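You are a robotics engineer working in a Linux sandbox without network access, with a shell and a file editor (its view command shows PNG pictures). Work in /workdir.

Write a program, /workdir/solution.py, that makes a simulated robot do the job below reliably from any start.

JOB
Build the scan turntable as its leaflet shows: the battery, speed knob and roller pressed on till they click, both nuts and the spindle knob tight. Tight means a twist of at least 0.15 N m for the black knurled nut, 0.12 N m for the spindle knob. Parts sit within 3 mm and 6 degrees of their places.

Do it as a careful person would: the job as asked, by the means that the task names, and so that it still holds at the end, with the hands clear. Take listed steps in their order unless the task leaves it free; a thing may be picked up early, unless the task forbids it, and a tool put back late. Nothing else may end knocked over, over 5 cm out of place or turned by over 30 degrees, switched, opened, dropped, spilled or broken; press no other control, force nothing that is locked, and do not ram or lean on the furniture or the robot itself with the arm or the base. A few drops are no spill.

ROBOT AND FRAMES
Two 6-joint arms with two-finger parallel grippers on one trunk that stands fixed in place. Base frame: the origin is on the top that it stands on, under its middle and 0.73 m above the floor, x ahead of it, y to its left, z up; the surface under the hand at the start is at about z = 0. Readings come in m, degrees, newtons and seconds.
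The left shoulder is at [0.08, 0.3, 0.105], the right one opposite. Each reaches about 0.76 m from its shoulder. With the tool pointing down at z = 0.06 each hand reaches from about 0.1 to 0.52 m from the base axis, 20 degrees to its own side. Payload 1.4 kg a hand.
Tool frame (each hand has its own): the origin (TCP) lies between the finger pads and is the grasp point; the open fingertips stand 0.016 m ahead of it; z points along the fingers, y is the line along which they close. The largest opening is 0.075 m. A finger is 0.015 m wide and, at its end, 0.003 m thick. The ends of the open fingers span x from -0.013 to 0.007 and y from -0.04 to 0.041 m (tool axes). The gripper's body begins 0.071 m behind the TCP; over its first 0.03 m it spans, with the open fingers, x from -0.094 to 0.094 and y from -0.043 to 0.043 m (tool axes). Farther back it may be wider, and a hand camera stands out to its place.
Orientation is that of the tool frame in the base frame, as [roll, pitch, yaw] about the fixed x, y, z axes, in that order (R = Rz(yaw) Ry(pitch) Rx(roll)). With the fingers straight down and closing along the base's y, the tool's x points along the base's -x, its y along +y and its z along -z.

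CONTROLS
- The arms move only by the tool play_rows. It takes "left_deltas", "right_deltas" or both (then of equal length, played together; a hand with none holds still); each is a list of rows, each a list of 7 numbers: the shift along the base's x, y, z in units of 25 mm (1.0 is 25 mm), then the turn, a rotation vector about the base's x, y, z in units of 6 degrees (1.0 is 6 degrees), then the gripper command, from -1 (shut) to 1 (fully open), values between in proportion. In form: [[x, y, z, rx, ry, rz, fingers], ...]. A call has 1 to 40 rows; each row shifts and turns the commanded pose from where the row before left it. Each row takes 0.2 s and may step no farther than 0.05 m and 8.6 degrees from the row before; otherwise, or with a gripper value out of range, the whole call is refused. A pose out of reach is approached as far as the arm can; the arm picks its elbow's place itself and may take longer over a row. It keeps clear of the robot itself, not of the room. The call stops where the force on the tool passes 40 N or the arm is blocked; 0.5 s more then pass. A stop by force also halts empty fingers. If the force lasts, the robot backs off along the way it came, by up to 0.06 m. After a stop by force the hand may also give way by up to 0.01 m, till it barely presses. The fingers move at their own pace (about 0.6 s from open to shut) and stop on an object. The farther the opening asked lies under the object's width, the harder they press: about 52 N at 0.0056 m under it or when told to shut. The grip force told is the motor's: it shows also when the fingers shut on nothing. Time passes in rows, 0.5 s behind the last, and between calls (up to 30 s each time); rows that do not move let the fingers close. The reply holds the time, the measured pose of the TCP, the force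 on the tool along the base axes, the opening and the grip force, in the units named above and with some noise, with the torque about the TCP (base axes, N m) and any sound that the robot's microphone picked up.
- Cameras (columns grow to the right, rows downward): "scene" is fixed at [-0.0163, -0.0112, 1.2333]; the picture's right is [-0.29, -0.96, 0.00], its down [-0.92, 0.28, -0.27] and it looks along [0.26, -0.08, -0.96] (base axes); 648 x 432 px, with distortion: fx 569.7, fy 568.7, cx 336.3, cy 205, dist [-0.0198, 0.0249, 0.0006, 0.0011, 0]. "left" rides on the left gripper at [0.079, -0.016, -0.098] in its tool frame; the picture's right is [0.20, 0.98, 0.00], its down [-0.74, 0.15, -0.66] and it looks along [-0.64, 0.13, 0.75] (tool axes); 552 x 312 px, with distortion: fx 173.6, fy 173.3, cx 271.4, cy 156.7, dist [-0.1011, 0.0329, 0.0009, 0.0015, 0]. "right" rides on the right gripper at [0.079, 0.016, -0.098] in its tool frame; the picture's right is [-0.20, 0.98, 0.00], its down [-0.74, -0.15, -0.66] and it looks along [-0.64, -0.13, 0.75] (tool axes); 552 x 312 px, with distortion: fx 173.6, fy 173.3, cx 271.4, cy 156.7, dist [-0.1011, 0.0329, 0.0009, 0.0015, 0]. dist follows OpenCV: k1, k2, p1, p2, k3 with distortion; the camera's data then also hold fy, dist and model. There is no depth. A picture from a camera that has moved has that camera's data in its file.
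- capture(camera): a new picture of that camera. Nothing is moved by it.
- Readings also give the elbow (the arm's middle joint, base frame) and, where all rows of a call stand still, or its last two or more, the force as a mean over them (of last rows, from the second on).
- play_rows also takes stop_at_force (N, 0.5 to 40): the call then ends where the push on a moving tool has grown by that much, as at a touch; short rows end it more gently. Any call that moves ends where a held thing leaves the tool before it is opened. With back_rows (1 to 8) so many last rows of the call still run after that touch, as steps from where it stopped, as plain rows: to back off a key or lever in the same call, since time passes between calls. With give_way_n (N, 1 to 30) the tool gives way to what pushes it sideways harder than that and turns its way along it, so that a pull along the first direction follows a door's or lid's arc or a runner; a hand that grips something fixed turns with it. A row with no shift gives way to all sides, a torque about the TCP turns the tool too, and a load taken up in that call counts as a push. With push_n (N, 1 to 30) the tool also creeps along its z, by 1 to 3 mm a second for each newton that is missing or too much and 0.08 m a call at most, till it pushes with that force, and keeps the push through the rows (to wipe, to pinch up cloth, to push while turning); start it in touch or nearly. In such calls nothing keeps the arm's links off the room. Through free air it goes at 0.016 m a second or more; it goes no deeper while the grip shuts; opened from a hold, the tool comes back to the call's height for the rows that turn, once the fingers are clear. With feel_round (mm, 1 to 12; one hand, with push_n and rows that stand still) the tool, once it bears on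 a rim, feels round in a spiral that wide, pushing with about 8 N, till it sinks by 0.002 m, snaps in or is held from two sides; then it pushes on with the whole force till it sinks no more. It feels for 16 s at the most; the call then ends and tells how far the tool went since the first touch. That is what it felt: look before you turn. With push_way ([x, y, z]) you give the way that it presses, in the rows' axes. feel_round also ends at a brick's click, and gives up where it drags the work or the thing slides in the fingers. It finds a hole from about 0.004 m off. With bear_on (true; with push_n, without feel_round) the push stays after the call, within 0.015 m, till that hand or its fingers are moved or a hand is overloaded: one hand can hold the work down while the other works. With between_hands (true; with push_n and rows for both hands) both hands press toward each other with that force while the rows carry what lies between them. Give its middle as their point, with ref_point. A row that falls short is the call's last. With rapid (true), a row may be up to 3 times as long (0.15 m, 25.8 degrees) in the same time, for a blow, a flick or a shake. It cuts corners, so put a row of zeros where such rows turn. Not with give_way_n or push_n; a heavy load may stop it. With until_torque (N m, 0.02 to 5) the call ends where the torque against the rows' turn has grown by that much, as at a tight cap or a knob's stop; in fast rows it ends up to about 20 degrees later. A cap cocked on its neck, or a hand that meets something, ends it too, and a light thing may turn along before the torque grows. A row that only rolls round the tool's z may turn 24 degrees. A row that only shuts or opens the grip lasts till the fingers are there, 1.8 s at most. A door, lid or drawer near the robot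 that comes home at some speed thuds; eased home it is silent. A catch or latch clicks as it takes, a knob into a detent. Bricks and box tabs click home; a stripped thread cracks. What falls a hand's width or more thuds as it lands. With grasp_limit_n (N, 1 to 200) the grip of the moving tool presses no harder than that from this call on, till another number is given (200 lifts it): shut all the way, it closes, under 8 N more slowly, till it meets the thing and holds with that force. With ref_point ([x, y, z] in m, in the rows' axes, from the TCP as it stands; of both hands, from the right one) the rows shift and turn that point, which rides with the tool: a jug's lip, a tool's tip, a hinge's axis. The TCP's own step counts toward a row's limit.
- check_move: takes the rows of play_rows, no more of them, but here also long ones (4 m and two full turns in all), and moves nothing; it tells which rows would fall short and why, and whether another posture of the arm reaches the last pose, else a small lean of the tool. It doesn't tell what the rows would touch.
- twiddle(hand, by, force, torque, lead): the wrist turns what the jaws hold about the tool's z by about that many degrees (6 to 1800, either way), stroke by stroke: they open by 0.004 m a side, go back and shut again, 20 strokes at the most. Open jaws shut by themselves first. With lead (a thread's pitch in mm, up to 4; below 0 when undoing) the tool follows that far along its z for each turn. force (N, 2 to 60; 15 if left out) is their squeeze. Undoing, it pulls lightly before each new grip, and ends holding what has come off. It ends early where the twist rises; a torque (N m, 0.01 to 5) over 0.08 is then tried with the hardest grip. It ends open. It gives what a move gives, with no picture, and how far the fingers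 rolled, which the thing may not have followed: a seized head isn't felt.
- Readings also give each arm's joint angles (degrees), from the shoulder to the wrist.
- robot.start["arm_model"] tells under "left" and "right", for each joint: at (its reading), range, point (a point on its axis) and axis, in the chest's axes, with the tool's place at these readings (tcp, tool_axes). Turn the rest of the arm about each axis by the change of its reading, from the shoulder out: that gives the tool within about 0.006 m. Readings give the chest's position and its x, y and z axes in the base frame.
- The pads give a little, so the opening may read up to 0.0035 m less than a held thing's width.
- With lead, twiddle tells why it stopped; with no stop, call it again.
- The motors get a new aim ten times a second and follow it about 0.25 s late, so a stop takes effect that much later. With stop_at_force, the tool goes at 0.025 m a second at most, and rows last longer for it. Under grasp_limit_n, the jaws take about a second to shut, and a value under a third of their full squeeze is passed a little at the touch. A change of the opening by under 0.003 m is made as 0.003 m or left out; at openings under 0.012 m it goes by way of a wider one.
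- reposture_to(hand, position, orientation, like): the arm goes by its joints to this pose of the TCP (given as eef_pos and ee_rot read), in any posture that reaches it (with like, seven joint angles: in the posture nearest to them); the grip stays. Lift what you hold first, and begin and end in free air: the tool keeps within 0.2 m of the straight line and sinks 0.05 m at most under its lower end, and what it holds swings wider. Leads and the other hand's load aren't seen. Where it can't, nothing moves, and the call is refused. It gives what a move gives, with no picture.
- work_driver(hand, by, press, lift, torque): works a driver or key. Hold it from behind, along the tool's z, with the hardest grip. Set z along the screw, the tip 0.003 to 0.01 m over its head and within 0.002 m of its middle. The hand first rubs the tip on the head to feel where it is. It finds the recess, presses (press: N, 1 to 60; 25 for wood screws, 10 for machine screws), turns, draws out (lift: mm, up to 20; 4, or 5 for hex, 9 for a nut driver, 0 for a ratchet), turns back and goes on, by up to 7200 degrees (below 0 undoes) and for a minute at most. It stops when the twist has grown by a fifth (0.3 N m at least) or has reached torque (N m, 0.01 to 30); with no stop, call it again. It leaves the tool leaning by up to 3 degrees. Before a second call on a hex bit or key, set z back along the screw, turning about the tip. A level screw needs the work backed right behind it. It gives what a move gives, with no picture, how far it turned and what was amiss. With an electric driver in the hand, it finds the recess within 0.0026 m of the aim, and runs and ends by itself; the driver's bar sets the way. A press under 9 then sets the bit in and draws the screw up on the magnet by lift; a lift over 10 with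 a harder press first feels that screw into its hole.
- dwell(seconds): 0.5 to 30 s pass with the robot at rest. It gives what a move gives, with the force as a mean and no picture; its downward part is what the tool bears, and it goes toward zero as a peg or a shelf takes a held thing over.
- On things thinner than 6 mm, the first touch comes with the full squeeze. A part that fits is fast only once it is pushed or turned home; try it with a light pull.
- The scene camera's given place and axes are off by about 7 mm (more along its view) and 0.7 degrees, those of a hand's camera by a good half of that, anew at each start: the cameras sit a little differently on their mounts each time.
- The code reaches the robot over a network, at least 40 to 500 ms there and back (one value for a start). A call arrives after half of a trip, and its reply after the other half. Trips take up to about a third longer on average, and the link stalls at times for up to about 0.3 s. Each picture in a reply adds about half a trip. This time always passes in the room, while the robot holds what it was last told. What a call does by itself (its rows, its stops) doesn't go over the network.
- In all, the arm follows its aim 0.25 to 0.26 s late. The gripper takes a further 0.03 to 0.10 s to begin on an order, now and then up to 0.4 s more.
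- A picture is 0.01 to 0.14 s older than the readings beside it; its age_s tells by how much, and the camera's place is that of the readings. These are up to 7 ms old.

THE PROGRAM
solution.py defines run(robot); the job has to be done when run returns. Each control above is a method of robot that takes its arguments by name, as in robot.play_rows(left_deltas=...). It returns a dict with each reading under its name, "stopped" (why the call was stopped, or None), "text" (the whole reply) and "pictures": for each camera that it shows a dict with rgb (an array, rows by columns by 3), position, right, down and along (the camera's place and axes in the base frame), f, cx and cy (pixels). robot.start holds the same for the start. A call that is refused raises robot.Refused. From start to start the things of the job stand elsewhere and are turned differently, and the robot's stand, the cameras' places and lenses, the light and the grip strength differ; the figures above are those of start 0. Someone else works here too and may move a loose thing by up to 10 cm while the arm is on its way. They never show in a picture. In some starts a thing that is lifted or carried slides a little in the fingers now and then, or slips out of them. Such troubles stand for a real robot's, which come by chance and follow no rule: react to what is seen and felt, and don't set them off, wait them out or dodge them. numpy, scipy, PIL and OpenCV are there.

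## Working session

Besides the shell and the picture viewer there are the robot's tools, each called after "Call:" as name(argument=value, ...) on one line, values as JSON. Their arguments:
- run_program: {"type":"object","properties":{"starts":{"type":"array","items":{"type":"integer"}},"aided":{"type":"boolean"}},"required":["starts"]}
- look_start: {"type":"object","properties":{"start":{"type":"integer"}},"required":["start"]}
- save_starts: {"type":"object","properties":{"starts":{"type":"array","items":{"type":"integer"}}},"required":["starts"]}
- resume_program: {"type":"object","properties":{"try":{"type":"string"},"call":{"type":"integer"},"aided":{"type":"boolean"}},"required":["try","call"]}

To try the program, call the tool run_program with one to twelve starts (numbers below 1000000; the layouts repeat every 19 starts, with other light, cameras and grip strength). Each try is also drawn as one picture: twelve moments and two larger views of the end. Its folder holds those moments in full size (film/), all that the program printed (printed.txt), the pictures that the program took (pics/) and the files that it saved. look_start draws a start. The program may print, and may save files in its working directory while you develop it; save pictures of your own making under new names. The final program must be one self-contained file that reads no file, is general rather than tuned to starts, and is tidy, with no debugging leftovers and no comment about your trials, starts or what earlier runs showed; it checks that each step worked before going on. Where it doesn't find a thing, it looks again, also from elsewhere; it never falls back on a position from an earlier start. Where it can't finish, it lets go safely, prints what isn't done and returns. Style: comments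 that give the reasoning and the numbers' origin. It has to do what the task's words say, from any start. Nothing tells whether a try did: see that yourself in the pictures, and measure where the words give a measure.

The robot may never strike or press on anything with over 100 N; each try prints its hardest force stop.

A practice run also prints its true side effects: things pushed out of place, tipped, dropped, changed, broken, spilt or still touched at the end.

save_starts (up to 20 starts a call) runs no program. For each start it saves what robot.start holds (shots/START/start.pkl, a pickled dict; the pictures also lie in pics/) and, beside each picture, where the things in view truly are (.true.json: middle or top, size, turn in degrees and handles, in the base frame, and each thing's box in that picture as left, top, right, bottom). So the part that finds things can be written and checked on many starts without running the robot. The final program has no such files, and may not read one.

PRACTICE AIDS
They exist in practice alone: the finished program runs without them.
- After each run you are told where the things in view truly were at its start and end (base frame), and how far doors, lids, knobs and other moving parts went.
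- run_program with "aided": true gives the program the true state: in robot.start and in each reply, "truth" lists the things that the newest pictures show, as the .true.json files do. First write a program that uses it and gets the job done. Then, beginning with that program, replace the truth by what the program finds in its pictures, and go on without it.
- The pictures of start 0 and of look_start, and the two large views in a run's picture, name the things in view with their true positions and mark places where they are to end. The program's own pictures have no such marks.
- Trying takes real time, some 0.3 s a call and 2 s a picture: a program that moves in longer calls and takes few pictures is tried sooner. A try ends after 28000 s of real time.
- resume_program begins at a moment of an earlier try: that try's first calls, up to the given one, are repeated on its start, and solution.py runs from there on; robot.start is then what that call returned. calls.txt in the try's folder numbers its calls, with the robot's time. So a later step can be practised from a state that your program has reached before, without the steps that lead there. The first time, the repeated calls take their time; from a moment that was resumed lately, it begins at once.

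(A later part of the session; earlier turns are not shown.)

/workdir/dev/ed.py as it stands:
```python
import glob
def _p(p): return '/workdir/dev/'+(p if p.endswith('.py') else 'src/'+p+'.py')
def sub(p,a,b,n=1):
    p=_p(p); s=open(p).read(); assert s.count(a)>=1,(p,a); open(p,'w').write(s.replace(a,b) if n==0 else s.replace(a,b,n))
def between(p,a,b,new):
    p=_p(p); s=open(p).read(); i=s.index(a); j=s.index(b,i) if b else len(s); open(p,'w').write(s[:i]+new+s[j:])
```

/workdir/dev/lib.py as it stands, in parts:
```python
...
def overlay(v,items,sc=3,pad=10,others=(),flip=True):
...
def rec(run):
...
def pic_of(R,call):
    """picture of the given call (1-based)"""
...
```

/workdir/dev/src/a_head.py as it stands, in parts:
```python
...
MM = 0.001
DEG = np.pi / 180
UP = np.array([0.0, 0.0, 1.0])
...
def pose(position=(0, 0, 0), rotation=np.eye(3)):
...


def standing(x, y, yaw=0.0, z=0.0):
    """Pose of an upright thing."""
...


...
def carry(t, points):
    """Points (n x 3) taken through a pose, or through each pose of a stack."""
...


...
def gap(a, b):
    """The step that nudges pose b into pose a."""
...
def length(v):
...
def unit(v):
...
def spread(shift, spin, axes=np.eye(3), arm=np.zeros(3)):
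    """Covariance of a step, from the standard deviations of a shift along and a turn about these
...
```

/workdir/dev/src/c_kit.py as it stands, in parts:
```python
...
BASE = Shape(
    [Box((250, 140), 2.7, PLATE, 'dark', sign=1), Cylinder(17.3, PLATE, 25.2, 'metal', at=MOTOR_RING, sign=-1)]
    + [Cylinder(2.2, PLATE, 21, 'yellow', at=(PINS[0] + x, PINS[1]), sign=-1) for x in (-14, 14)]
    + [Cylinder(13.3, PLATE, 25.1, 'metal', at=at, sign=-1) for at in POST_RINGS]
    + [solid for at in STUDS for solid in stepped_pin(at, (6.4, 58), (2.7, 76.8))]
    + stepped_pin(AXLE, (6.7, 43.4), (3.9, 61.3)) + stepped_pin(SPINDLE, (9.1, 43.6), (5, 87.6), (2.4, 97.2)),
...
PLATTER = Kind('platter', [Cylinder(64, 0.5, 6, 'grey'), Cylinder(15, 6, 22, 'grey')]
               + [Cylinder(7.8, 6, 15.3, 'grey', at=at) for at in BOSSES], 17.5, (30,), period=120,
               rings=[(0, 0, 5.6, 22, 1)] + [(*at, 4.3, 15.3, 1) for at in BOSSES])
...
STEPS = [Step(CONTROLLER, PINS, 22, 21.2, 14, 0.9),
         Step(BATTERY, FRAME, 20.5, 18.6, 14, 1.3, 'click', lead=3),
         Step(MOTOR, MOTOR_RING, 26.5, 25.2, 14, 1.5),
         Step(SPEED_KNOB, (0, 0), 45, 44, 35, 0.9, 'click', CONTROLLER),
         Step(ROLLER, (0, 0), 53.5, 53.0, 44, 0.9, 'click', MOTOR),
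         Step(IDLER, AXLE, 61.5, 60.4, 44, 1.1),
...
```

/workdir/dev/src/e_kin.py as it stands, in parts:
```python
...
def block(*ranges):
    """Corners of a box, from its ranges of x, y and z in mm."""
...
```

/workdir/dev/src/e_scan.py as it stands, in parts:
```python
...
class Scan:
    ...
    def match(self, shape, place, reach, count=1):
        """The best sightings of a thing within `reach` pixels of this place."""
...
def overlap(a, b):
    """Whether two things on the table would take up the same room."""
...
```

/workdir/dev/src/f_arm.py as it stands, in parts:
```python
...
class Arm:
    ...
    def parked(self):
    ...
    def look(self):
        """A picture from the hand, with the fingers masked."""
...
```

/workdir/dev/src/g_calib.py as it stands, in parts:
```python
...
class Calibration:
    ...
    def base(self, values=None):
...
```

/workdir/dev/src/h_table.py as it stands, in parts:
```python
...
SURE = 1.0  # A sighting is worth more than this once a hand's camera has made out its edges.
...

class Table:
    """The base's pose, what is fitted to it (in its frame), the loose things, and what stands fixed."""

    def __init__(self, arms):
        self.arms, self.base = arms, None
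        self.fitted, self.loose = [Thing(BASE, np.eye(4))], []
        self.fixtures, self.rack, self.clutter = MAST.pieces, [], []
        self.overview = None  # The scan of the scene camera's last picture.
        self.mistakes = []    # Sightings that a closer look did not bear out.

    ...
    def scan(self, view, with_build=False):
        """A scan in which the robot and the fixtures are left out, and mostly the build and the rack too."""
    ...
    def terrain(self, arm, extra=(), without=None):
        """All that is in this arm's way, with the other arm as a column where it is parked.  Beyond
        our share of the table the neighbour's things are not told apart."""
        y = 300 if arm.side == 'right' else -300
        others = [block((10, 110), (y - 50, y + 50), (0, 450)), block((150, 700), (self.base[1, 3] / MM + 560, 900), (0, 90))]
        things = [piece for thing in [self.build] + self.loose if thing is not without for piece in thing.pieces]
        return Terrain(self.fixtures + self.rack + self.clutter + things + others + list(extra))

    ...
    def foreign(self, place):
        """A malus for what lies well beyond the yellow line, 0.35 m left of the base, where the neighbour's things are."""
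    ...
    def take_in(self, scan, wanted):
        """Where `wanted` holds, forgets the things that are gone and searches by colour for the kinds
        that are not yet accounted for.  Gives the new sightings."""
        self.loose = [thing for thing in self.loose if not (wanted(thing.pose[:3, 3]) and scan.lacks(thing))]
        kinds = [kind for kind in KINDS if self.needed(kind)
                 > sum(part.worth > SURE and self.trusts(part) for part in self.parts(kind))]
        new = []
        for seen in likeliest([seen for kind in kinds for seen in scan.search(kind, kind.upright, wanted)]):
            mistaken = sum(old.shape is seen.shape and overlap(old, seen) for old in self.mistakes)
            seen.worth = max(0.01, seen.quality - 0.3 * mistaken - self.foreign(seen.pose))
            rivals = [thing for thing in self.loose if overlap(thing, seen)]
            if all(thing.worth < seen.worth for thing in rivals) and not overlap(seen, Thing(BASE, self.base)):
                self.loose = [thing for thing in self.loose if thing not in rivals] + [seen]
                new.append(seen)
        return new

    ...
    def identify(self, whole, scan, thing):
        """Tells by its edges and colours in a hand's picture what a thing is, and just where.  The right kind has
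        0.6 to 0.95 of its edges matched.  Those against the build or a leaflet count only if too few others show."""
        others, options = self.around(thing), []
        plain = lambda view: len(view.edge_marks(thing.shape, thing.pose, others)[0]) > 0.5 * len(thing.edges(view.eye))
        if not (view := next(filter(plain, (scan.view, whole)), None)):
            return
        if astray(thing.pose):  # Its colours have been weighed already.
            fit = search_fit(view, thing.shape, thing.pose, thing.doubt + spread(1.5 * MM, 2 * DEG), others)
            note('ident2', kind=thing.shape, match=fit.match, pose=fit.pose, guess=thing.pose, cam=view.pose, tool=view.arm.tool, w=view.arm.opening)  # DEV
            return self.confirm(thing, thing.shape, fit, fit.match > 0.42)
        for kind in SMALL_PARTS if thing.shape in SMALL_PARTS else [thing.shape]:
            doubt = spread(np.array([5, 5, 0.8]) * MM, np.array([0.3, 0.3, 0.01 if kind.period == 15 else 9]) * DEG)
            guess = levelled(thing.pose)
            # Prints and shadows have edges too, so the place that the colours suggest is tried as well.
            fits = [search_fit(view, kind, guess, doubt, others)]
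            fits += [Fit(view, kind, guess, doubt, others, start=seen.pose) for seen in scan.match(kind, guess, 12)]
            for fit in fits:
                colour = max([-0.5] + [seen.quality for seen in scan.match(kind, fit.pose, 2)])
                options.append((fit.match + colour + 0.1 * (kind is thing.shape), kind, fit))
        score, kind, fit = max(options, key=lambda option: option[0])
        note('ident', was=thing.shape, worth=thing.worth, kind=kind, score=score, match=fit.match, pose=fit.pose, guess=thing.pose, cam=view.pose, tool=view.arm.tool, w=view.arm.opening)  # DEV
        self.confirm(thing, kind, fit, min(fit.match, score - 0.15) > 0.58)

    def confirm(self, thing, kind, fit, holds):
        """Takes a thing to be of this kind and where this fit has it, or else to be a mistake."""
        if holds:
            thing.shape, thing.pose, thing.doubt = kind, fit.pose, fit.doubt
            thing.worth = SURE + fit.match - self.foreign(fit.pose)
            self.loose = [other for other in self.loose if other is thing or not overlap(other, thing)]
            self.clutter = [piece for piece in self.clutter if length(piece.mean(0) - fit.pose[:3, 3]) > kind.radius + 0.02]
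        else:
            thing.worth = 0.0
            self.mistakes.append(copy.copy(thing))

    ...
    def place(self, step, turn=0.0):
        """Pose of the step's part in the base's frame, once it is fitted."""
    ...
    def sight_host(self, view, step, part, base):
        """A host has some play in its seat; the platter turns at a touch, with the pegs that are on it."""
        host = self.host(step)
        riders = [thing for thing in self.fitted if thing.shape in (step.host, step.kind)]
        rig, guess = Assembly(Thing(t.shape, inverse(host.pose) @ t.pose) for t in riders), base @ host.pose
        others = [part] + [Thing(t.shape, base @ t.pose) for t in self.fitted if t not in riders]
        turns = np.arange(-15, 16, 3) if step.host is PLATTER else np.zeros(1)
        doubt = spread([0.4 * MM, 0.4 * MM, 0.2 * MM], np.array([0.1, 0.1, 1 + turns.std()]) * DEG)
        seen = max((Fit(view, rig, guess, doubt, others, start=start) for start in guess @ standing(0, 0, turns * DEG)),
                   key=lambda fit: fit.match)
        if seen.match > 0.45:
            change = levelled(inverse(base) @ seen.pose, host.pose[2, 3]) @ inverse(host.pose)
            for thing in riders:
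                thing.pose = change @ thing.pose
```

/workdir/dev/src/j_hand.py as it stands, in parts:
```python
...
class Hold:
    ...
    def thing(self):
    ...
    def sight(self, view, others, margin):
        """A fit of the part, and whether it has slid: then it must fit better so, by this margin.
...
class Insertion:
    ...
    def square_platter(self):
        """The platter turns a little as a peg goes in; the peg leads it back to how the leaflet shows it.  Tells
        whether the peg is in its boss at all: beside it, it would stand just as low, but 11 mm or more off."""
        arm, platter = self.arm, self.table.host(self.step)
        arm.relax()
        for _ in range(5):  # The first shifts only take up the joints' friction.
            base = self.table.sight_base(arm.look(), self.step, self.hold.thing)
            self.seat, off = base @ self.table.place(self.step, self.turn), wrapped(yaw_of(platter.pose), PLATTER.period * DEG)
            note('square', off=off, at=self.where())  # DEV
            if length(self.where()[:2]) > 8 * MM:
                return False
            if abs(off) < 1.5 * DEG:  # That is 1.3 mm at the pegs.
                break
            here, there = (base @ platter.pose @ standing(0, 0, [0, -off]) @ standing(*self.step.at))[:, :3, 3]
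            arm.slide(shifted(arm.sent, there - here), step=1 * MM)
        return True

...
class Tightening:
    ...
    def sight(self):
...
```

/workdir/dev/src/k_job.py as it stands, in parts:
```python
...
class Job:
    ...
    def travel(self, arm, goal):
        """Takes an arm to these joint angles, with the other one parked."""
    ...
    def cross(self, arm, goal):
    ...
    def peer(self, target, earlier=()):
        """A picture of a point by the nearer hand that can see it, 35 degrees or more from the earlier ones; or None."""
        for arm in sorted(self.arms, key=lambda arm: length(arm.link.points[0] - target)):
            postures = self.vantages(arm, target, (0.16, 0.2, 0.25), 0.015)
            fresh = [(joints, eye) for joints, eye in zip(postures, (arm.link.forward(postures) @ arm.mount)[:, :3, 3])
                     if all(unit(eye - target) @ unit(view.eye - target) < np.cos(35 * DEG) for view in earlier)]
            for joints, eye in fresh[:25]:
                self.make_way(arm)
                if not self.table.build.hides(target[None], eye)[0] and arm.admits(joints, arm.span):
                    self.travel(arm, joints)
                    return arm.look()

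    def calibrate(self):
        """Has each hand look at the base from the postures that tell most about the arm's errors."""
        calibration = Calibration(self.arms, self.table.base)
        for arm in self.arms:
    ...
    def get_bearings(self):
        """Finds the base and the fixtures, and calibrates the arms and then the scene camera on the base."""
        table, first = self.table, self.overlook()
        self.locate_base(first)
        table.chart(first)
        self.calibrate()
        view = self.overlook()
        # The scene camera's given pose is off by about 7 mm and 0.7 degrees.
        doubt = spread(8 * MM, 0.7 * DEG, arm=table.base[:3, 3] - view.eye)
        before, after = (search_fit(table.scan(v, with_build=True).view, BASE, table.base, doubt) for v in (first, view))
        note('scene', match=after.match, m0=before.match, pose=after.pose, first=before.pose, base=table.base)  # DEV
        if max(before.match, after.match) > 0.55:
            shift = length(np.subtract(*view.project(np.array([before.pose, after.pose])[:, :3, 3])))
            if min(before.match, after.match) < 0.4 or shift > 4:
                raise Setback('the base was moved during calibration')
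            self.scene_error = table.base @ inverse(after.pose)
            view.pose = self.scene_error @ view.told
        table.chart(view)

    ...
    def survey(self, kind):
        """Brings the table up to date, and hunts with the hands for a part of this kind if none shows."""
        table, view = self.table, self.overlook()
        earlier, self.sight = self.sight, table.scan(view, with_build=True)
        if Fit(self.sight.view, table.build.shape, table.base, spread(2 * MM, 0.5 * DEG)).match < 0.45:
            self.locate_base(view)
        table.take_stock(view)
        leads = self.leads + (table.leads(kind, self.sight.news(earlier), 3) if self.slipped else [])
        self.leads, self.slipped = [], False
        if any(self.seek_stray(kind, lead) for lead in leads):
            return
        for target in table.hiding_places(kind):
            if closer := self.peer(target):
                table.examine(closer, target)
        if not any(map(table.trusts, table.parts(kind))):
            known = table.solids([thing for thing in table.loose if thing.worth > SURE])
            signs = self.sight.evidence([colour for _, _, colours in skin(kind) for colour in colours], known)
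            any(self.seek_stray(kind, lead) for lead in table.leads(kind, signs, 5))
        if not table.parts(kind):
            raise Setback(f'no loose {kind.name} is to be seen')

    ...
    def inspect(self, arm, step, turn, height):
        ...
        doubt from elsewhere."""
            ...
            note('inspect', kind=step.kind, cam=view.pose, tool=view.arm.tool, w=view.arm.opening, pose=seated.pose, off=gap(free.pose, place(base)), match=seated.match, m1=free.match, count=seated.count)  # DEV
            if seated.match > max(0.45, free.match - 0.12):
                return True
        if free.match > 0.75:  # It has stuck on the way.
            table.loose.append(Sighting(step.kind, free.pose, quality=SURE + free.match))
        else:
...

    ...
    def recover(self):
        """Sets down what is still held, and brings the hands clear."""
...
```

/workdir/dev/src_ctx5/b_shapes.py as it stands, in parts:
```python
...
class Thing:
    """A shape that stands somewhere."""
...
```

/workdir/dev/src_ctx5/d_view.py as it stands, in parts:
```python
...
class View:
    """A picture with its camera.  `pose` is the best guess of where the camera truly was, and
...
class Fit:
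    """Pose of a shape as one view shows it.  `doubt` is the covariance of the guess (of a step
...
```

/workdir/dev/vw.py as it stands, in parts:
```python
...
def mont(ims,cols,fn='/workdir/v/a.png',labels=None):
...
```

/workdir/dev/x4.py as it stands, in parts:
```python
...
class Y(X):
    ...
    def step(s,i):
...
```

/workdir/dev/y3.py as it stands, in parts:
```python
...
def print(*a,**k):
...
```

View /workdir/v/a.png

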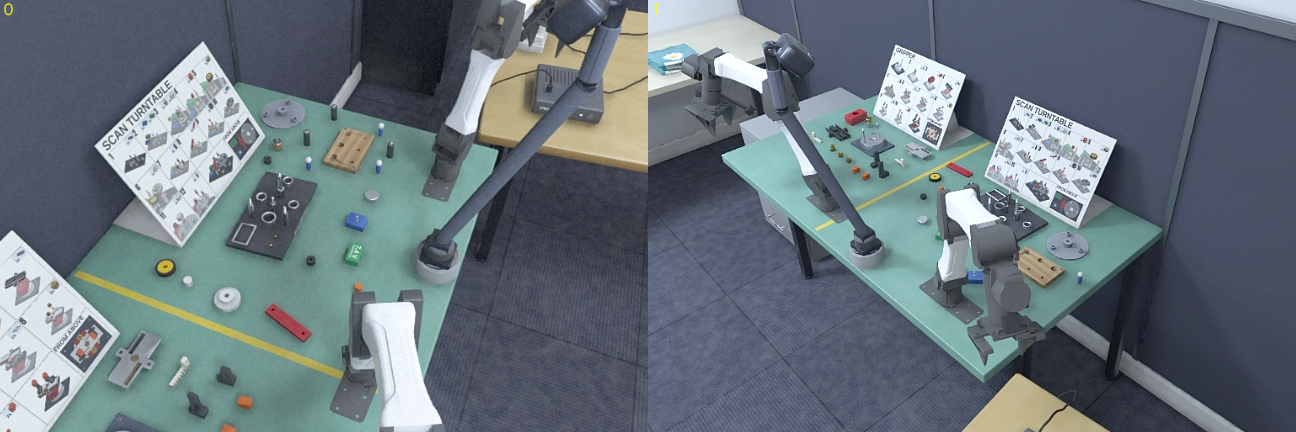

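```bash
cd /workdir/dev; cp -r src src_bak16; cat > /tmp/e1.py <<'E'
from ed import *
# 1 colours against edges
sub('h_table',"if all(thing.worth < seen.worth for thing in rivals) and not overlap(seen, Thing(BASE, self.base)):",
"""# Edges alone may deceive: the idler's hub has those of the spindle knob.
            beats = all(min(thing.worth, thing.quality + 0.5) < seen.worth for thing in rivals)
            if beats and not overlap(seen, Thing(BASE, self.base)):""")
sub('h_table',"""            for fit in fits:
                colour = max([-0.5] + [seen.quality for seen in scan.match(kind, fit.pose, 2)])
                options.append((fit.match + colour + 0.1 * (kind is thing.shape), kind, fit))
        score, kind, fit = max(options, key=lambda option: option[0])
""","""            if kind is PLATTER:
                fits = [platter_fit(view, kind, max(fits, key=lambda fit: fit.match).pose, others)]
            for fit in fits:
                colour = max([-0.5] + [seen.quality for seen in scan.match(kind, fit.pose, 2)])
                options.append((fit.match + colour + 0.1 * (kind is thing.shape), colour, kind, fit))
        score, thing.quality, kind, fit = max(options, key=lambda option: option[0])
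""")
sub('h_table',"thing.worth = SURE + fit.match - self.foreign(fit.pose)","thing.worth = SURE + min(fit.match, thing.quality + 0.6) - self.foreign(fit.pose)")
# 4 platter
sub('h_table',"""class Table:
""",'''def platter_fit(view, shape, guess, others):
    """A Fit of the platter (of this shape, with its pegs) in whatever turn it has.  Only its small bosses tell that."""
    doubt = spread([0.5 * MM, 0.5 * MM, 0.2 * MM], np.array([0.1, 0.1, 3]) * DEG)
    turns = np.arange(-PLATTER.period / 2, PLATTER.period / 2, 3) * DEG
    return max((Fit(view, shape, place, doubt, others) for place in guess @ standing(0, 0, turns)), key=lambda fit: fit.match)


class Table:
''')
between('h_table',"        turns = np.arange(-15, 16, 3)","        if seen.match > 0.45:","""        doubt = spread([0.4 * MM, 0.4 * MM, 0.2 * MM], np.array([0.1, 0.1, 1]) * DEG)
        seen = platter_fit(view, rig, guess, others) if step.host is PLATTER else Fit(view, rig, guess, doubt, others)
""")
sub('j_hand',"for _ in range(5):  # The first shifts","for _ in range(8):  # The first shifts")
sub('j_hand',"standing(0, 0, [0, -off]) @","standing(0, 0, [0, -np.clip(off, -15 * DEG, 15 * DEG)]) @")
# 3 mast
sub('h_table','''        """All that is in this arm's way, with the other arm as a column where it is parked.  Beyond
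        our share of the table the neighbour's things are not told apart."""''','''        """All that is in this arm's way, with the other arm as a column where it is parked, and the room into
        which the mast leans back.  Beyond our share of the table the neighbour's things are not told apart."""''')
sub('h_table',"others = [block((10, 110), (y - 50, y + 50), (0, 450)), block((150, 700), (self.base[1, 3] / MM + 560, 900), (0, 90))]",
"""others = [block((10, 110), (y - 50, y + 50), (0, 450)), block((-200, 10), (-35, 35), (0, 600)),
                  block((150, 700), (self.base[1, 3] / MM + 560, 900), (0, 90))]""")
# 2 inspect
sub('k_job',"""            if seated.match > max(0.45, free.match - 0.12):
                return True
        if free.match > 0.75:  # It has stuck on the way.
""","""            # A free fit may also match better by merely tilting, or sliding away along the line of sight.
            here, there = carry(np.array([place(base), free.pose]), step.kind.level * UP[None])[:, 0]
            same = length(np.cross(there - here, unit(view.eye - here))) < 2.2 * MM and there[2] < here[2] + 2 * MM
            if seated.match > 0.45 and (same or seated.match > free.match - 0.12):
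                return True
        if free.match > 0.75 and there[2] > here[2] - 3 * MM:  # It has stuck on the way.
""")
E
PYTHONPATH=. python /tmp/e1.py; grep -n "def carry" -A8 src/a_head.py; python t100.py 046_start357 95 360 land held 2>&1 | cut -c1-200 | head -120
```

```text
64:def carry(t, points):
65-    """Points (n x 3) taken through a pose, or through each pose of a stack."""
66-    return points @ np.swapaxes(t[..., :3, :3], -1, -2) + t[..., None, :3, 3]
67-
68-
69-def shifted(t, shift):
70-    return pose(t[..., :3, 3] + shift, t[..., :3, :3])
71-
72-
95 peck [0.0, 0.0] [0.4, 0.0, 25.7] h 25.7 up -1.3 F [ 0.8 -0.2  0.6]
96 peck [-0.1, -0.1] [-0.1, 1.3, 21.4] h 21.4 up 8.7 F [0.6 0.9 8. ]
97 peck [-0.0, -0.4] [0.1, -0.9, 21.2] h 21.0 up 8.6 F [1.9 1.9 8.2]
98 peck [-0.6, -0.1] [-1.6, -0.8, 13.8] h 13.6 up 1.2 F [-0.4  1.3  0.5]
99 sink [-1.5, -0.8, 13.4] h 13.3 up 8.9 F [2.2 0.2 9.3] 
103 base 0.82 485 [406.8, -244.5, -0.0]
103 inspect 0.92 0.94 270 [-0.2, -0.3, -0.1, 0.1, 0.9, 15.2]
106 MOVE battery right 1.29 [233.4, -210.9, 0.0] lean 0 toolz [ 0.17 -0.   -0.98] None
108 ident battery -> battery 1.06 0.60 [228.0, -230.3, -0.3]
108 ident ball post -> ball post 1.76 0.93 [283.4, -161.0, 0.5]
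108 ident roller -> roller 1.50 0.99 [139.2, -272.2, 0.1]
108 ident nut -> nut 2.00 0.97 [250.5, -311.4, -0.4]
108 ident speed knob -> speed knob 1.94 0.91 [280.7, -263.3, -0.1]
111 low battery 0.21 [230.1, -231.0, 0.0] [228.0, -230.3, -0.3] 0
111 SETBACK the battery is not between the fingers
117 MOVE battery right 2.56 [228.0, -230.3, -0.3] lean 0 toolz [-0.17  0.   -0.98] None
119 ident battery -> battery 0.04 0.35 [226.4, -215.8, 0.1]
119 ident nut -> nut 1.86 0.84 [250.3, -311.6, -0.2]
119 ident speed knob -> speed knob 1.98 0.90 [280.5, -264.1, -0.9]
119 ident roller -> roller 2.08 1.00 [138.2, -272.7, 0.5]
119 SETBACK the battery is not where it was seen
125 MOVE battery right 2.08 [222.1, -153.0, 0.0] lean 0 toolz [-0.17  0.   -0.98] None
127 ident ball post -> ball post 1.89 0.94 [282.6, -162.5, 0.1]
127 ident motor -> motor 1.76 0.76 [254.0, -72.8, -0.1]
127 ident battery -> battery 0.75 0.39 [212.7, -166.7, -0.4]
127 SETBACK the battery is not where it was seen
135 ident ball post -> ball post 1.94 0.94 [283.0, -162.2, -0.6]
135 ident motor -> motor 1.72 0.77 [255.1, -73.2, 0.1]
135 ident roller -> roller -0.35 0.05 [143.3, -256.5, -0.1]
135 ident battery -> battery 1.37 0.60 [217.7, -182.0, -0.5]
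137 MOVE battery right 2.72 [217.7, -182.0, -0.5] lean 0 toolz [ 0.21  0.   -0.98] None
139 ident ball post -> ball post 1.89 0.94 [282.6, -160.2, -0.7]
139 ident battery -> battery 1.63 0.94 [216.2, -180.7, -0.1]
145 low battery 0.93 [217.4, -181.3, 0.8] [216.2, -180.7, -0.1] 0
150 base 0.84 444 [406.1, -246.5, -0.2]
153 base 0.81 600 [406.7, -246.0, 0.5]
154 peck [0.0, 0.0] [-0.8, -1.9, 22.9] h 22.9 up -2.6 F [0.9 0.2 0.3]
155 peck [-0.0, 5.5] [-1.2, 4.0, 18.9] h 18.9 up 11.6 F [2.3 0.1 9.3]
156 peck [0.0, -5.5] [1.9, -5.5, 19.0] h 19.0 up 11.7 F [0.9 0.7 8.7]
157 peck [-0.2, 0.1] [0.7, -0.5, 14.5] h 14.2 up 7.3 F [1.  0.9 5.3]
158 press [-0.7, -0.1, 12.4] h 12.1 up 37.2 F [-1.5  0.8 14.8] False
159 press [-0.9, 0.2, 10.9] h 10.6 up 50.0 F [-2.2  0.  20.4] True
166 MOVE motor right 1.15 [255.1, -73.2, 0.1] lean 0 toolz [ 0.07  0.07 -0.99] None
168 ident ball post -> ball post 1.91 0.96 [283.3, -162.1, 0.3]
168 ident motor -> motor 1.72 0.76 [255.8, -73.6, -0.4]
168 ident nut -> ball post 1.82 0.96 [283.4, -162.2, 0.2]
172 low motor 0.76 [256.2, -73.2, -0.1] [255.8, -73.6, -0.4] 0
177 base 0.87 953 [405.6, -246.3, -0.2]
180 base 0.82 785 [407.0, -245.8, -0.2]
181 peck [0.0, 0.0] [-0.1, 0.2, 30.2] h 30.2 up -1.3 F [-1.7  0.7 -0.4]
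182 peck [0.1, -0.1] [0.1, -0.6, 16.1] h 16.1 up 0.3 F [-0.5  1.   1.4]
183 sink [0.3, -0.9, 12.7] h 12.7 up 6.8 F [1.3 0.8 8.7] 
188 base 0.83 871 [406.8, -245.8, 0.3]
188 inspect 0.64 0.83 189 [-1.3, -5.3, 3.9, -143.6, 30.5, 0.5]
191 base 0.80 1160 [408.6, -246.1, 0.0]
191 inspect 0.79 0.86 173 [-0.6, -0.8, 0.5, -9.3, 102.4, 0.4]
194 MOVE speed knob right 1.42 [280.5, -264.1, -0.9] lean 0 toolz [ 0.07  0.07 -0.99] None
196 ident speed knob -> speed knob 1.97 0.90 [280.9, -263.2, -0.8]
196 ident ball post -> ball post 1.96 0.96 [283.5, -159.9, -0.4]
196 ident nut -> ball post 1.86 0.96 [283.6, -159.9, -0.4]
196 ident nut -> nut 1.91 0.90 [250.7, -310.8, -0.1]
196 ident nut -> nut 1.17 0.34 [343.7, -359.7, -0.1]
200 low speed knob 0.93 [281.7, -264.7, -0.3] [280.9, -263.2, -0.8] 0
205 base 0.79 1466 [405.5, -245.2, -0.7]
208 base 0.75 1327 [407.1, -245.3, -0.7]
209 peck [0.0, 0.0] [0.9, 0.5, 47.9] h 47.9 up -2.1 F [-2.2 -0.7 -1. ]
210 peck [0.0, 0.1] [0.0, -0.6, 36.7] h 36.7 up 1.6 F [-1.8 -0.5  0.2]
211 sink [0.0, -0.2, 35.6] h 35.6 up 8.0 F [2.1 1.3 8.3] 
212 press [-0.3, -0.2, 33.7] h 33.7 up 27.9 F [-0.1 -0.5 16.9] True
219 MOVE roller right 3.49 [142.4, -250.5, 0.0] lean 0 toolz [-0.34  0.   -0.94] None
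221 ident roller -> roller 1.72 0.85 [138.3, -273.7, -0.0]
221 ident nut -> nut 0.10 0.00 [249.8, -303.7, -0.0]
221 ident nut -> speed knob 0.42 0.42 [96.2, -339.0, -0.1]
221 SETBACK there is no room for this grip on the roller
227 MOVE roller right 4.16 [142.4, -250.5, 0.0] lean 0 toolz [-0.34  0.   -0.94] None
229 ident nut -> nut 0.10 0.00 [251.5, -304.1, -0.0]
229 ident nut -> spindle knob 0.38 0.38 [91.4, -343.5, -0.0]
229 ident roller -> roller 1.70 0.88 [138.3, -273.7, 0.1]
229 SETBACK there is no room for this grip on the roller
235 MOVE roller right 4.43 [142.4, -250.5, 0.0] lean 0 toolz [-0.34  0.   -0.94] None
237 ident nut -> ball post 0.33 0.33 [104.7, -368.7, 0.3]
237 ident roller -> roller 1.81 0.92 [138.4, -273.5, 0.3]
237 ident nut -> nut 0.10 0.00 [246.5, -303.9, -0.0]
237 SETBACK there is no room for this grip on the roller
243 MOVE roller right 5.07 [142.4, -250.5, 0.0] lean 0 toolz [-0.5   0.   -0.87] None
245 ident roller -> roller 1.86 0.95 [138.1, -273.9, -0.1]
248 SETBACK out of reach
254 MOVE roller right 6.8 [142.4, -250.5, 0.0] lean 0 toolz [-0.33  0.09 -0.94] None
256 ident roller -> roller 1.73 0.95 [138.1, -273.5, -0.0]
261 low roller 0.98 [139.6, -273.0, 0.1] [138.1, -273.5, -0.0] 0
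266 base 0.75 940 [407.1, -245.4, 0.5]
269 base 0.80 1137 [408.2, -245.6, 0.3]
270 peck [0.0, 0.0] [1.1, -1.8, 59.4] h 59.4 up 0.9 F [-0.7 -0.5  1.1]
271 peck [-0.1, 0.1] [-2.0, 1.8, 50.5] h 50.5 up 7.7 F [-1.2 -1.9  6.9]
272 rock [-4.3, 3.5, 51.0] h 51.0 up 11.5 F [ 0.6 -2.1  4.3] 
273 peck [0.1, 0.1] [-1.7, 1.0, 50.4] h 51.9 up 7.7 F [ 0.8 -1.2  5.6]
274 peck [0.5, -0.4] [-0.0, -0.1, 50.3] h 52.6 up 7.5 F [ 0.  -0.4  5.7]
275 peck [1.2, -0.7] [0.7, -1.0, 50.4] h 52.9 up 7.7 F [ 0.1 -0.2  5.1]
276 peck [1.2, 1.0] [1.1, 1.2, 44.0] h 46.6 up 1.3 F [ 1.  -1.   1.5]
277 sink [0.4, 1.5, 42.1] h 44.7 up 11.1 F [ 1.3 -1.7  7.2] 
278 press [2.4, -0.2, 39.2] h 41.7 up 40.5 F [ 1.8 -0.7 15.9] True
287 ident speed knob -> marker peg 1.94 0.98 [208.6, -420.5, 0.7]
287 ident speed knob -> spindle knob 0.88 0.76 [306.7, -366.4, 3.2]
287 ident marker peg -> marker peg 2.05 0.98 [209.7, -420.3, -0.1]
287 ident marker peg -> marker peg 1.96 0.92 [164.5, -487.4, 1.5]
287 ident spindle knob -> spindle knob 1.74 0.92 [232.2, -551.1, 1.2]
290 ident spindle knob -> spindle knob -0.17 0.23 [318.9, -372.3, 0.2]
290 ident nut -> nut 1.19 0.47 [342.1, -359.0, -0.0]
290 ident nut -> nut 2.00 1.00 [251.7, -311.9, 0.1]
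290 ident nut -> nut 1.20 0.49 [342.1, -359.0, -0.0]
290 ident nut -> nut 0.90 0.24 [464.5, -359.5, 0.1]
293 ident nut -> nut 1.94 0.92 [249.8, -311.9, -0.2]
306 ident drum -> drum 1.87 0.92 [271.7, 102.5, -1.1]
309 ident drum -> drum 1.87 0.85 [270.2, 102.6, -1.9]
312 ident drum -> drum 1.75 0.91 [271.4, 102.6, -2.2]
312 ident bridge -> bridge 1.72 0.77 [437.4, -6.7, -1.0]
315 ident drum -> drum 1.75 1.00 [267.6, 104.6, -1.5]
315 ident ball post -> ball post 1.42 0.69 [294.5, 234.6, -0.1]
318 ident bridge -> bridge 1.61 0.65 [438.6, -6.0, -1.1]
324 ident idler -> idler 1.82 0.86 [604.2, 41.0, -1.7]
```

```bash
cd /workdir/dev; python - <<'E'
from lib import *
KIND={k.name:k for k in (s.kind for s in STEPS)}
R=rec('046_start357')
n=[n for n in R['notes'] if n['tag']=='stock' and 222<n['call']<228][0]
print([m for m in R['notes'] if m['tag']=='scene'][0]['match'],n['cam'][:3,3])
v=View(pic_of(R,n['call'])); v.pose=n['cam']
tr=R['log'][n['call']-1][2]['truth']
NAME={'speed controller':'speed controller','can motor':'motor','idler wheel':'idler','drum wheel':'drum','ball post':'ball post','motor bridge':'bridge','scan platter':'platter','marker peg':'marker peg','battery pack':'battery','speed knob':'speed knob','drive roller':'roller','black knurled nut':'nut','spindle knob':'spindle knob'}
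items=[(KIND[NAME[t['name']]],standing(*t['centre'][:2],t['yaw']*DEG)@pose([0,0,t['foot_top_z'][0]])) for t in tr if t['name'] in NAME]
im=overlay(v,items,2,None,flip=False); mont([im],1)
print([(k,(p[:3,3]*1e3).round().tolist(),round(w,2)) for k,p,w in n['loose']])
print([(t['name'],t['centre']) for t in tr])
E
```

```text
0.5239484637368099 [-0.28 -0.92  0.42]
[('marker peg', [494.0, -372.0, -0.0], np.float64(0.96)), ('nut', [512.0, -321.0, -0.0], np.float64(0.71)), ('speed knob', [200.0, -436.0, -0.0], np.float64(0.47)), ('speed knob', [249.0, -362.0, -0.0], np.float64(0.46)), ('marker peg', [213.0, -398.0, -0.0], np.float64(0.93)), ('ball post', [284.0, -160.0, -0.0], np.float64(1.96)), ('spindle knob', [236.0, -532.0, 0.0], np.float64(0.89)), ('nut', [519.0, -235.0, 0.0], np.float64(0.63)), ('nut', [345.0, -359.0, -0.0], 0.0), ('platter', [447.0, -495.0, 0.0], np.float64(0.81)), ('marker peg', [170.0, -467.0, -0.0], np.float64(0.94)), ('nut', [252.0, -291.0, 0.0], 0.0), ('nut', [107.0, -351.0, 0.0], 0.0), ('roller', [142.0, -250.0, 0.0], np.float64(0.65)), ('ball post', [549.0, -503.0, 0.0], np.float64(0.86)), ('ball post', [88.0, -412.0, 0.0], np.float64(0.51))]
[('turntable base', [0.407, -0.245, 0.048]), ('speed controller', [0.373, -0.157, 0.03]), ('can motor', [0.407, -0.217, 0.034]), ('idler wheel', [0.605, 0.041, 0.006]), ('drum wheel', [0.271, 0.1, 0.011]), ('ball post', [0.282, -0.164, 0.026]), ('ball post', [0.547, -0.525, 0.026]), ('ball post', [0.511, -0.344, 0.026]), ('motor bridge', [0.44, -0.008, 0.005]), ('scan platter', [0.447, -0.516, 0.011]), ('marker peg', [0.49, -0.397, 0.022]), ('marker peg', [0.211, -0.419, 0.022]), ('marker peg', [0.167, -0.486, 0.022]), ('battery pack', [0.445, -0.157, 0.024]), ('speed knob', [0.373, -0.157, 0.043]), ('drive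 roller', [0.141, -0.276, 0.007])]
```

View /workdir/v/a.png

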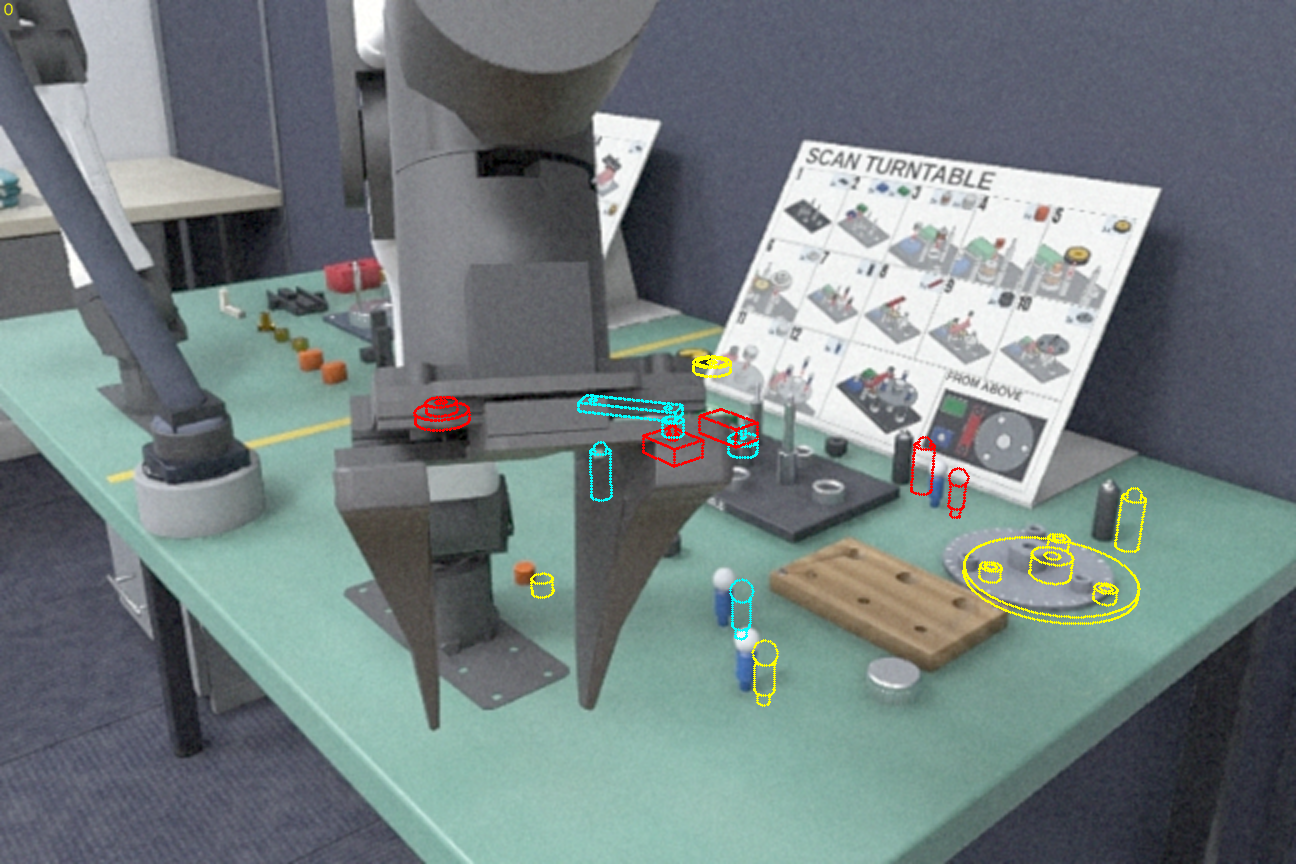

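```bash
cd /workdir/dev; python - <<'E'
from lib import *
import glob,os
for d in sorted(glob.glob('../runs/046_*')):
    R=rec(os.path.basename(d))
    for n in R['notes']:
        if n['tag']=='scene':
            print(os.path.basename(d),'%.2f %.2f'%(n['match'],n['m0']),(gap(n['pose'],n['base'])*[1e3,1e3,1e3,57,57,57]).round(1),(gap(n['first'],n['base'])*[1e3,1e3,1e3,57,57,57]).round(1))
R=rec('046_start357')
n=[n for n in R['notes'] if n['tag']=='scene'][0]
v=View(pic_of(R,n['call']))
mont([overlay(v,[(BASE,n['pose'])],5,15,flip=False),overlay(v,[(BASE,n['base'])],5,15,flip=False)],2)
E
```

```text
046_start300 0.79 0.79 [-3.5  0.2 -4.6  0.   0.1  0.2] [-3.5  0.2 -4.6  0.   0.1  0.2]
046_start301 0.83 0.82 [ 8.1  3.2 -1.2  0.1 -0.1 -0.3] [ 8.   3.2 -1.   0.1 -0.  -0.3]
046_start303 0.67 0.69 [  6.8 -15.9  21.2  -0.4  -0.5  -0.2] [  6.9 -16.   21.1  -0.3  -0.5  -0.2]
046_start306 0.79 0.80 [-8.6  2.9 -5.7  0.1  0.4 -0.4] [-8.6  2.8 -5.8  0.1  0.4 -0.4]
046_start316 0.81 0.82 [-2.3 21.7  7.3  0.7 -0.1  0.4] [-2.4 21.7  7.5  0.7 -0.1  0.4]
046_start318 0.85 0.84 [ 12.6  18.  -11.    0.9  -0.5  -0.1] [ 12.6  18.1 -10.9   0.9  -0.5  -0.1]
046_start328 0.19 0.20 [ 8.6 26.9 40.7  1.  -1.4  0.7] [ 8.5 24.8 39.7  1.1 -1.2  0.4]
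046_start332 0.85 0.85 [ 7.5 10.1 -4.6  0.3 -0.2  0.5] [ 7.5 10.1 -4.6  0.3 -0.2  0.5]
046_start339 0.86 0.87 [ 5.1 -4.   6.5 -0.6 -0.1  0.4] [ 5.3 -4.   6.4 -0.6 -0.1  0.4]
046_start351 0.85 0.85 [  6.8   4.4 -10.9   0.7  -0.4  -0.1] [  6.9   4.4 -11.    0.7  -0.4  -0.1]
046_start356 0.85 0.84 [ 6.5 -3.9 -7.7 -0.2 -0.1 -0.2] [ 6.3 -3.9 -7.4 -0.2 -0.1 -0.2]
046_start357 0.52 0.53 [-5.6 19.1  4.7  0.5  0.4  0.9] [-4.5 19.9  3.5  0.2  0.2  1.1]
```

View /workdir/v/a.png

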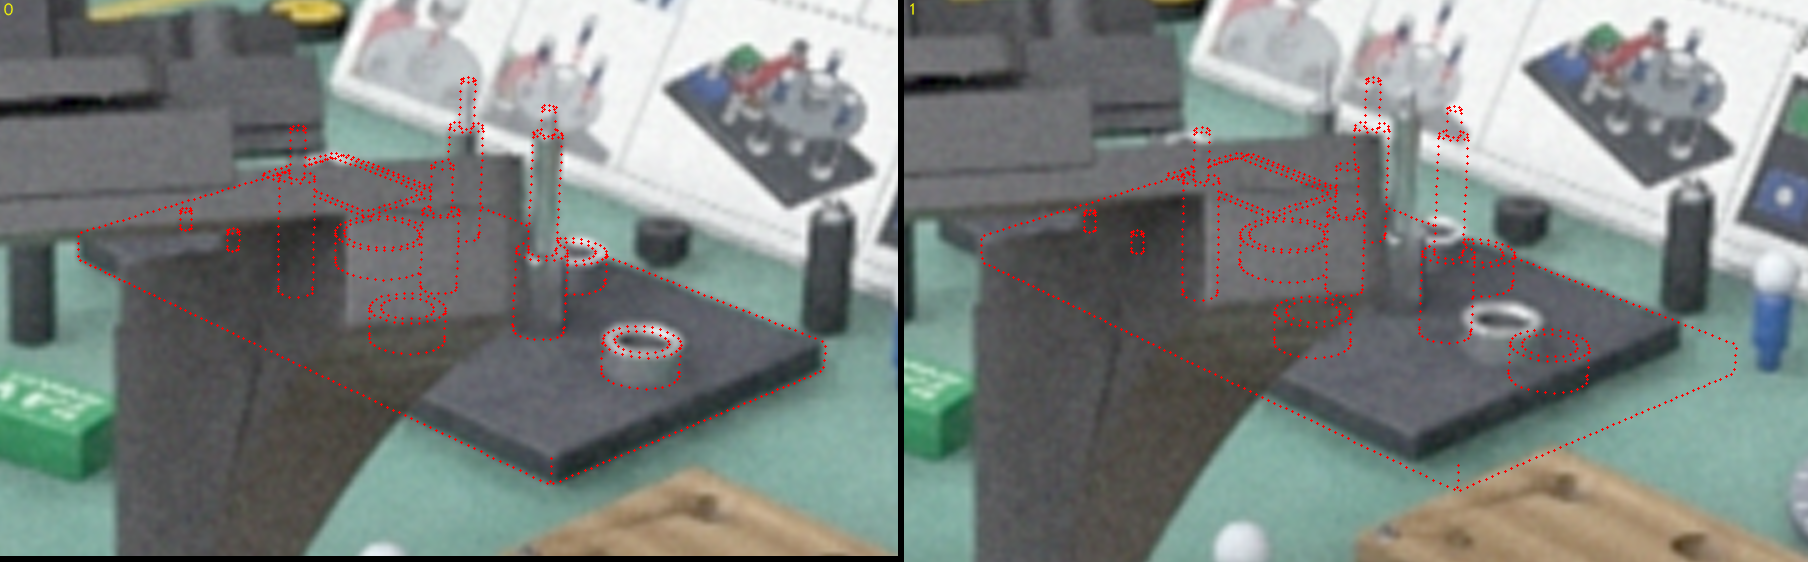

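```bash
cd /workdir/dev; cat > /tmp/e2.py <<'E'
from ed import *
sub('k_job',"        if max(before.match, after.match) > 0.55:\n","        if max(before.match, after.match) > 0.42:  # Where an arm hides the base, 0.2 of its edges match by chance.\n")
sub('k_job',"min(before.match, after.match) < 0.4 or","min(before.match, after.match) < 0.33 or")
sub('k_job',"spread(2 * MM, 0.5 * DEG)).match < 0.45:","spread(2 * MM, 0.5 * DEG)).match < 0.42:")
sub('k_job',"""                    self.travel(arm, joints)
                    return arm.look()
""","""                    try:
                        self.travel(arm, joints)
                    except Setback:  # There are other places to look at.
                        return self.recover()
                    return arm.look()
""")
E
PYTHONPATH=. python /tmp/e2.py; cat mock.py | head -60; cat y1.py; cat build.py
```

```text
"""kinematic stand-in with perfect sight, to catch crashes and planning gaps before a real run"""
import os; os.environ['OMP_NUM_THREADS']='1'; os.environ['OPENBLAS_NUM_THREADS']='1'
import sys,pickle,json,glob,numpy as np
sys.path.insert(0,'/workdir'); import importlib; S=importlib.import_module('solution')
class F:
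    def __init__(s,view,shape,guess,doubt,*a,**k): s.pose,s.doubt,s.match,s.count=guess,doubt,.9,100
S.Fit=S.search_fit=F; S.Calibration.learn=lambda s,v:True; S.checkpoint=lambda o:0
def _stock(s,view):
    s.overview=type('O',(),dict(is_bare=lambda *a:True))()
    if not hasattr(s,'once'): s.once=1; s.loose=[S.Sighting(S.TNAME[t['name']],S.standing(*t['centre'][:2],np.radians(t['yaw']))) for t in M.truth if t['name'] in S.TNAME]
def _exam(s,view,c):
    for t in s.loose: t.worth,t.doubt=1.5,np.eye(6)
S.Table.leads=lambda *a:[]; S.Table.blind_spots=lambda s:[]; S.Table.take_stock=_stock; S.Table.examine=_exam; S.find_base=lambda *a:[S.standing(*b['centre'][:2],np.radians(b['yaw'])) for b in M.truth if 'base' in b['name']][0]
S.Table.chart=lambda s,v:setattr(s,'fixtures',S.MAST.pieces+S.find_leaflets(v,s.base))
G=dict(w=0,ins=None,turn=0)
def wrap(cls,name,before):
    f=getattr(cls,name)
    def g(s,*a,**k): before(s,*a); return f(s,*a,**k)
    setattr(cls,name,g)
def on_pick(s,move):
    G.update(w=move.width-.002,ins=None,turn=0); M.truth[:]=[t for t in M.truth if np.hypot(*(np.array(t['centre'][:2])-move.part.pose[:2,3]))>.01]
wrap(S.Job,'pick',on_pick); wrap(S.Insertion,'run',lambda s,*a:G.update(ins=s,n=0)); wrap(S.Insertion,'peck',lambda s,*a:G.update(n=G['n']+1)); wrap(S.Job,'let_go',lambda s:G.update(ins=None)); wrap(S.Job,'tighten',lambda s:G.update(ins=None))
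class Mock:
    Refused=ValueError
    def __init__(s,st):
        s.start=pickle.load(open(f'/workdir/shots/{st}/start.pkl','rb')); s.truth=[]
        for f in sorted(glob.glob(f'/workdir/shots/{st}/pics/*.true.json'))[::-1]: s.truth+=[t for t in json.load(open(f))['things'] if not any(t['centre']==u['centre'] for u in s.truth)]
        b=[t for t in s.truth if 'base' in t['name']][0]; s.r=dict(s.start); s.start['truth']=[]
        for n,k in S.TNAME.items():   # the lists are cut at 16: put what is missing on free spots
            for _ in range(sum(st.kind is k for st in S.STEPS)-sum(t['name']==n for t in s.truth)):
                p=max(([x,y] for x in np.arange(.15,.45,.03) for y in np.arange(-.5,.2,.03)),key=lambda p:min(np.hypot(p[0]-t['centre'][0],p[1]-t['centre'][1])-max(t['size'][:2])*.6 for t in s.truth))
                s.truth.append(dict(name=n,centre=p+[0],yaw=0,tilt=0,foot_top_z=[0,.02],size=[.02]*3))
        s.k={d:S.Arm(s,d) for d in('left','right')}; s.T={d:a.tool for d,a in s.k.items()}
    def play_rows(s,**kw):
        s.r['heard']=None; s.r['stopped']=None
        for d in s.T:
            if d+'_deltas' not in kw: continue
            for row in kw[d+'_deltas']:
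                st=np.array(row[:6])*np.repeat([.025,6*S.DEG],3); assert S.length(st[:3])<=.05 and S.length(st[3:])<=8.6*S.DEG,row
                s.T[d]=S.nudged(s.T[d],st); s.r[d+'_opening']=max(G['w'],(row[6]+1)/2*.075)
                if row[6]==-1 and 'until_torque' in kw:
                    G['turn']-=st[5]
                    if G['turn']>38: s.r['stopped']='torque grew'; break
            T=s.T[d]; I=G['ins']; f=0
            if I:
                floor=I.step.rim if G['n']<3 else I.step.rim-.003 if I.step.finish=='screw' and not G['turn'] else I.step.seat
                pen=max(0,floor-(T@I.hold.grip)[2,3]); T=S.raised(T,pen); f=pen*600
                if f>16: s.r['heard']='snap'
            s.r[d+'_wrist_force']=[0,0,f]; s.r[d+'_ft_torque']=[0,0,.05+.5*(G['turn']>38 and 'until_torque' not in kw)]
            if s.r['stopped']: s.T[d]=T
            s.r[d+'_eef_pos']=T[:3,3]; s.r[d+'_ee_rot']=S.Rotation.from_matrix(T[:3,:3]).as_euler('xyz',degrees=True); s.r[d+'_joint angles']=np.insert(np.degrees(s.k[d].motors.inverse(T)),2,0); s.__dict__.setdefault('M',{})[d]=T
        return dict(s.r,pictures={})
    def check_move(s,**k): return dict(text='')
    def capture(s,camera):
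        p=dict(s.start['pictures'][camera])
        if camera!='scene':
            C=s.M[camera]@s.k[camera].told_mount; p.update(position=C[:3,3],right=C[:3,0],down=C[:3,1],along=C[:3,2])
        return dict(pictures={camera:p},truth=s.truth)
if __name__=='__main__':
    os.chdir('/tmp'); S.SLACK=S.SLACK*0
TNAME={'speed controller':CONTROLLER,'battery pack':BATTERY,'can motor':MOTOR,'speed knob':SPEED_KNOB,'drive roller':ROLLER,'idler wheel':IDLER,'drum wheel':DRUM,'ball post':POST,'motor bridge':BRIDGE,'black knurled nut':NUT,'scan platter':PLATTER,'spindle knob':SPINDLE_KNOB,'marker peg':PEG}
class DevJob(Job):
    """checkpoints, and a line of print for each step"""
    def work(s,step):
        checkpoint(s); n=len(REC.notes); c=len(REC.log)
        try: s.persist(lambda setbacks: s.advance(step, setbacks), TRIES)
        finally: print(summary(step,REC.notes[n:],len(REC.log)-c,c+BASECALL),end='; ')
    def run(s):
        if not STATE: s.prepare()
        try:
            for step in STEPS[s.done:LAST]: s.work(step); s.done+=1
        except Setback: print('GAVE UP'); return
        checkpoint(s); s.overlook()
def summary(step,N,calls,c):
    g=lambda t:[n for n in N if n['tag']==t]; o='%d %s %s p%d'%(c,step.kind.name[-4:],''.join(n['arm'][0] for n in g('move')),sum(n['depth']<step.rim for n in g('peck')))
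    if g('sink') and g('sink')[-1]['rocks']: o+=' r%d'%g('sink')[-1]['rocks']
    if g('stroke'): o+=' s%d T%.2f'%(len(g('stroke')),g('stroke')[-1]['T'])
    if g('square'): o+=' q'+','.join('%.1f'%np.degrees(i['off']) for i in g('square'))
    if g('inspect'): o+=' m'+','.join('%.0f'%(i['match']*100) for i in g('inspect'))
    return o
LAST=99; TRIES=4; RESYNC=0
def run(robot):
    s=restore() if STATE else DevJob(robot); s.robot=robot
    for a in s.arms: a.robot=robot
    if RESYNC:
        for a in s.arms:
            a.read(robot.start); a.take_stand(); P=a.motors.forward(a.joints)
            a.read(robot.reposture_to(hand=a.side,position=P[:3,3].tolist(),orientation=Rotation.from_matrix(P[:3,:3]).as_euler('xyz',degrees=True).tolist(),like=np.insert(np.degrees(a.joints),2,0).tolist())); a.take_stand(); a.command=P
    s.run()
"""build.py [extra files...] [ck file] [NAME=value] -> ../solution.py ; 'final' alone builds without the recorder and the DEV lines"""
import sys,glob,base64,zlib,re
src=''.join(open(f).read() for f in sorted(glob.glob('/workdir/dev/src/*.py')))
if sys.argv[1:]==['final']: src=''.join(l for l in src.splitlines(True) if not l.rstrip().endswith('# DEV'))
else:
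    ck=[f for f in sys.argv[1:] if f.endswith('.pkl')]
    src+=''.join('\n\n'+open('/workdir/dev/'+f).read() for f in sys.argv[1:] if f.endswith('.py'))+open('/workdir/dev/rec.py').read()
    src+=''.join(a+'\n' for a in sys.argv[1:] if '=' in a)
    src+='STATE=%r\nBASECALL=%d\n'%((base64.b64encode(zlib.compress(open(ck[0],'rb').read())),int(re.findall(r'ck_(\d+)',ck[0])[0])) if ck else (None,0))
compile(src,'solution.py','exec'); open('/workdir/solution.py','w').write(src); print(len(src.splitlines()),'lines')
```

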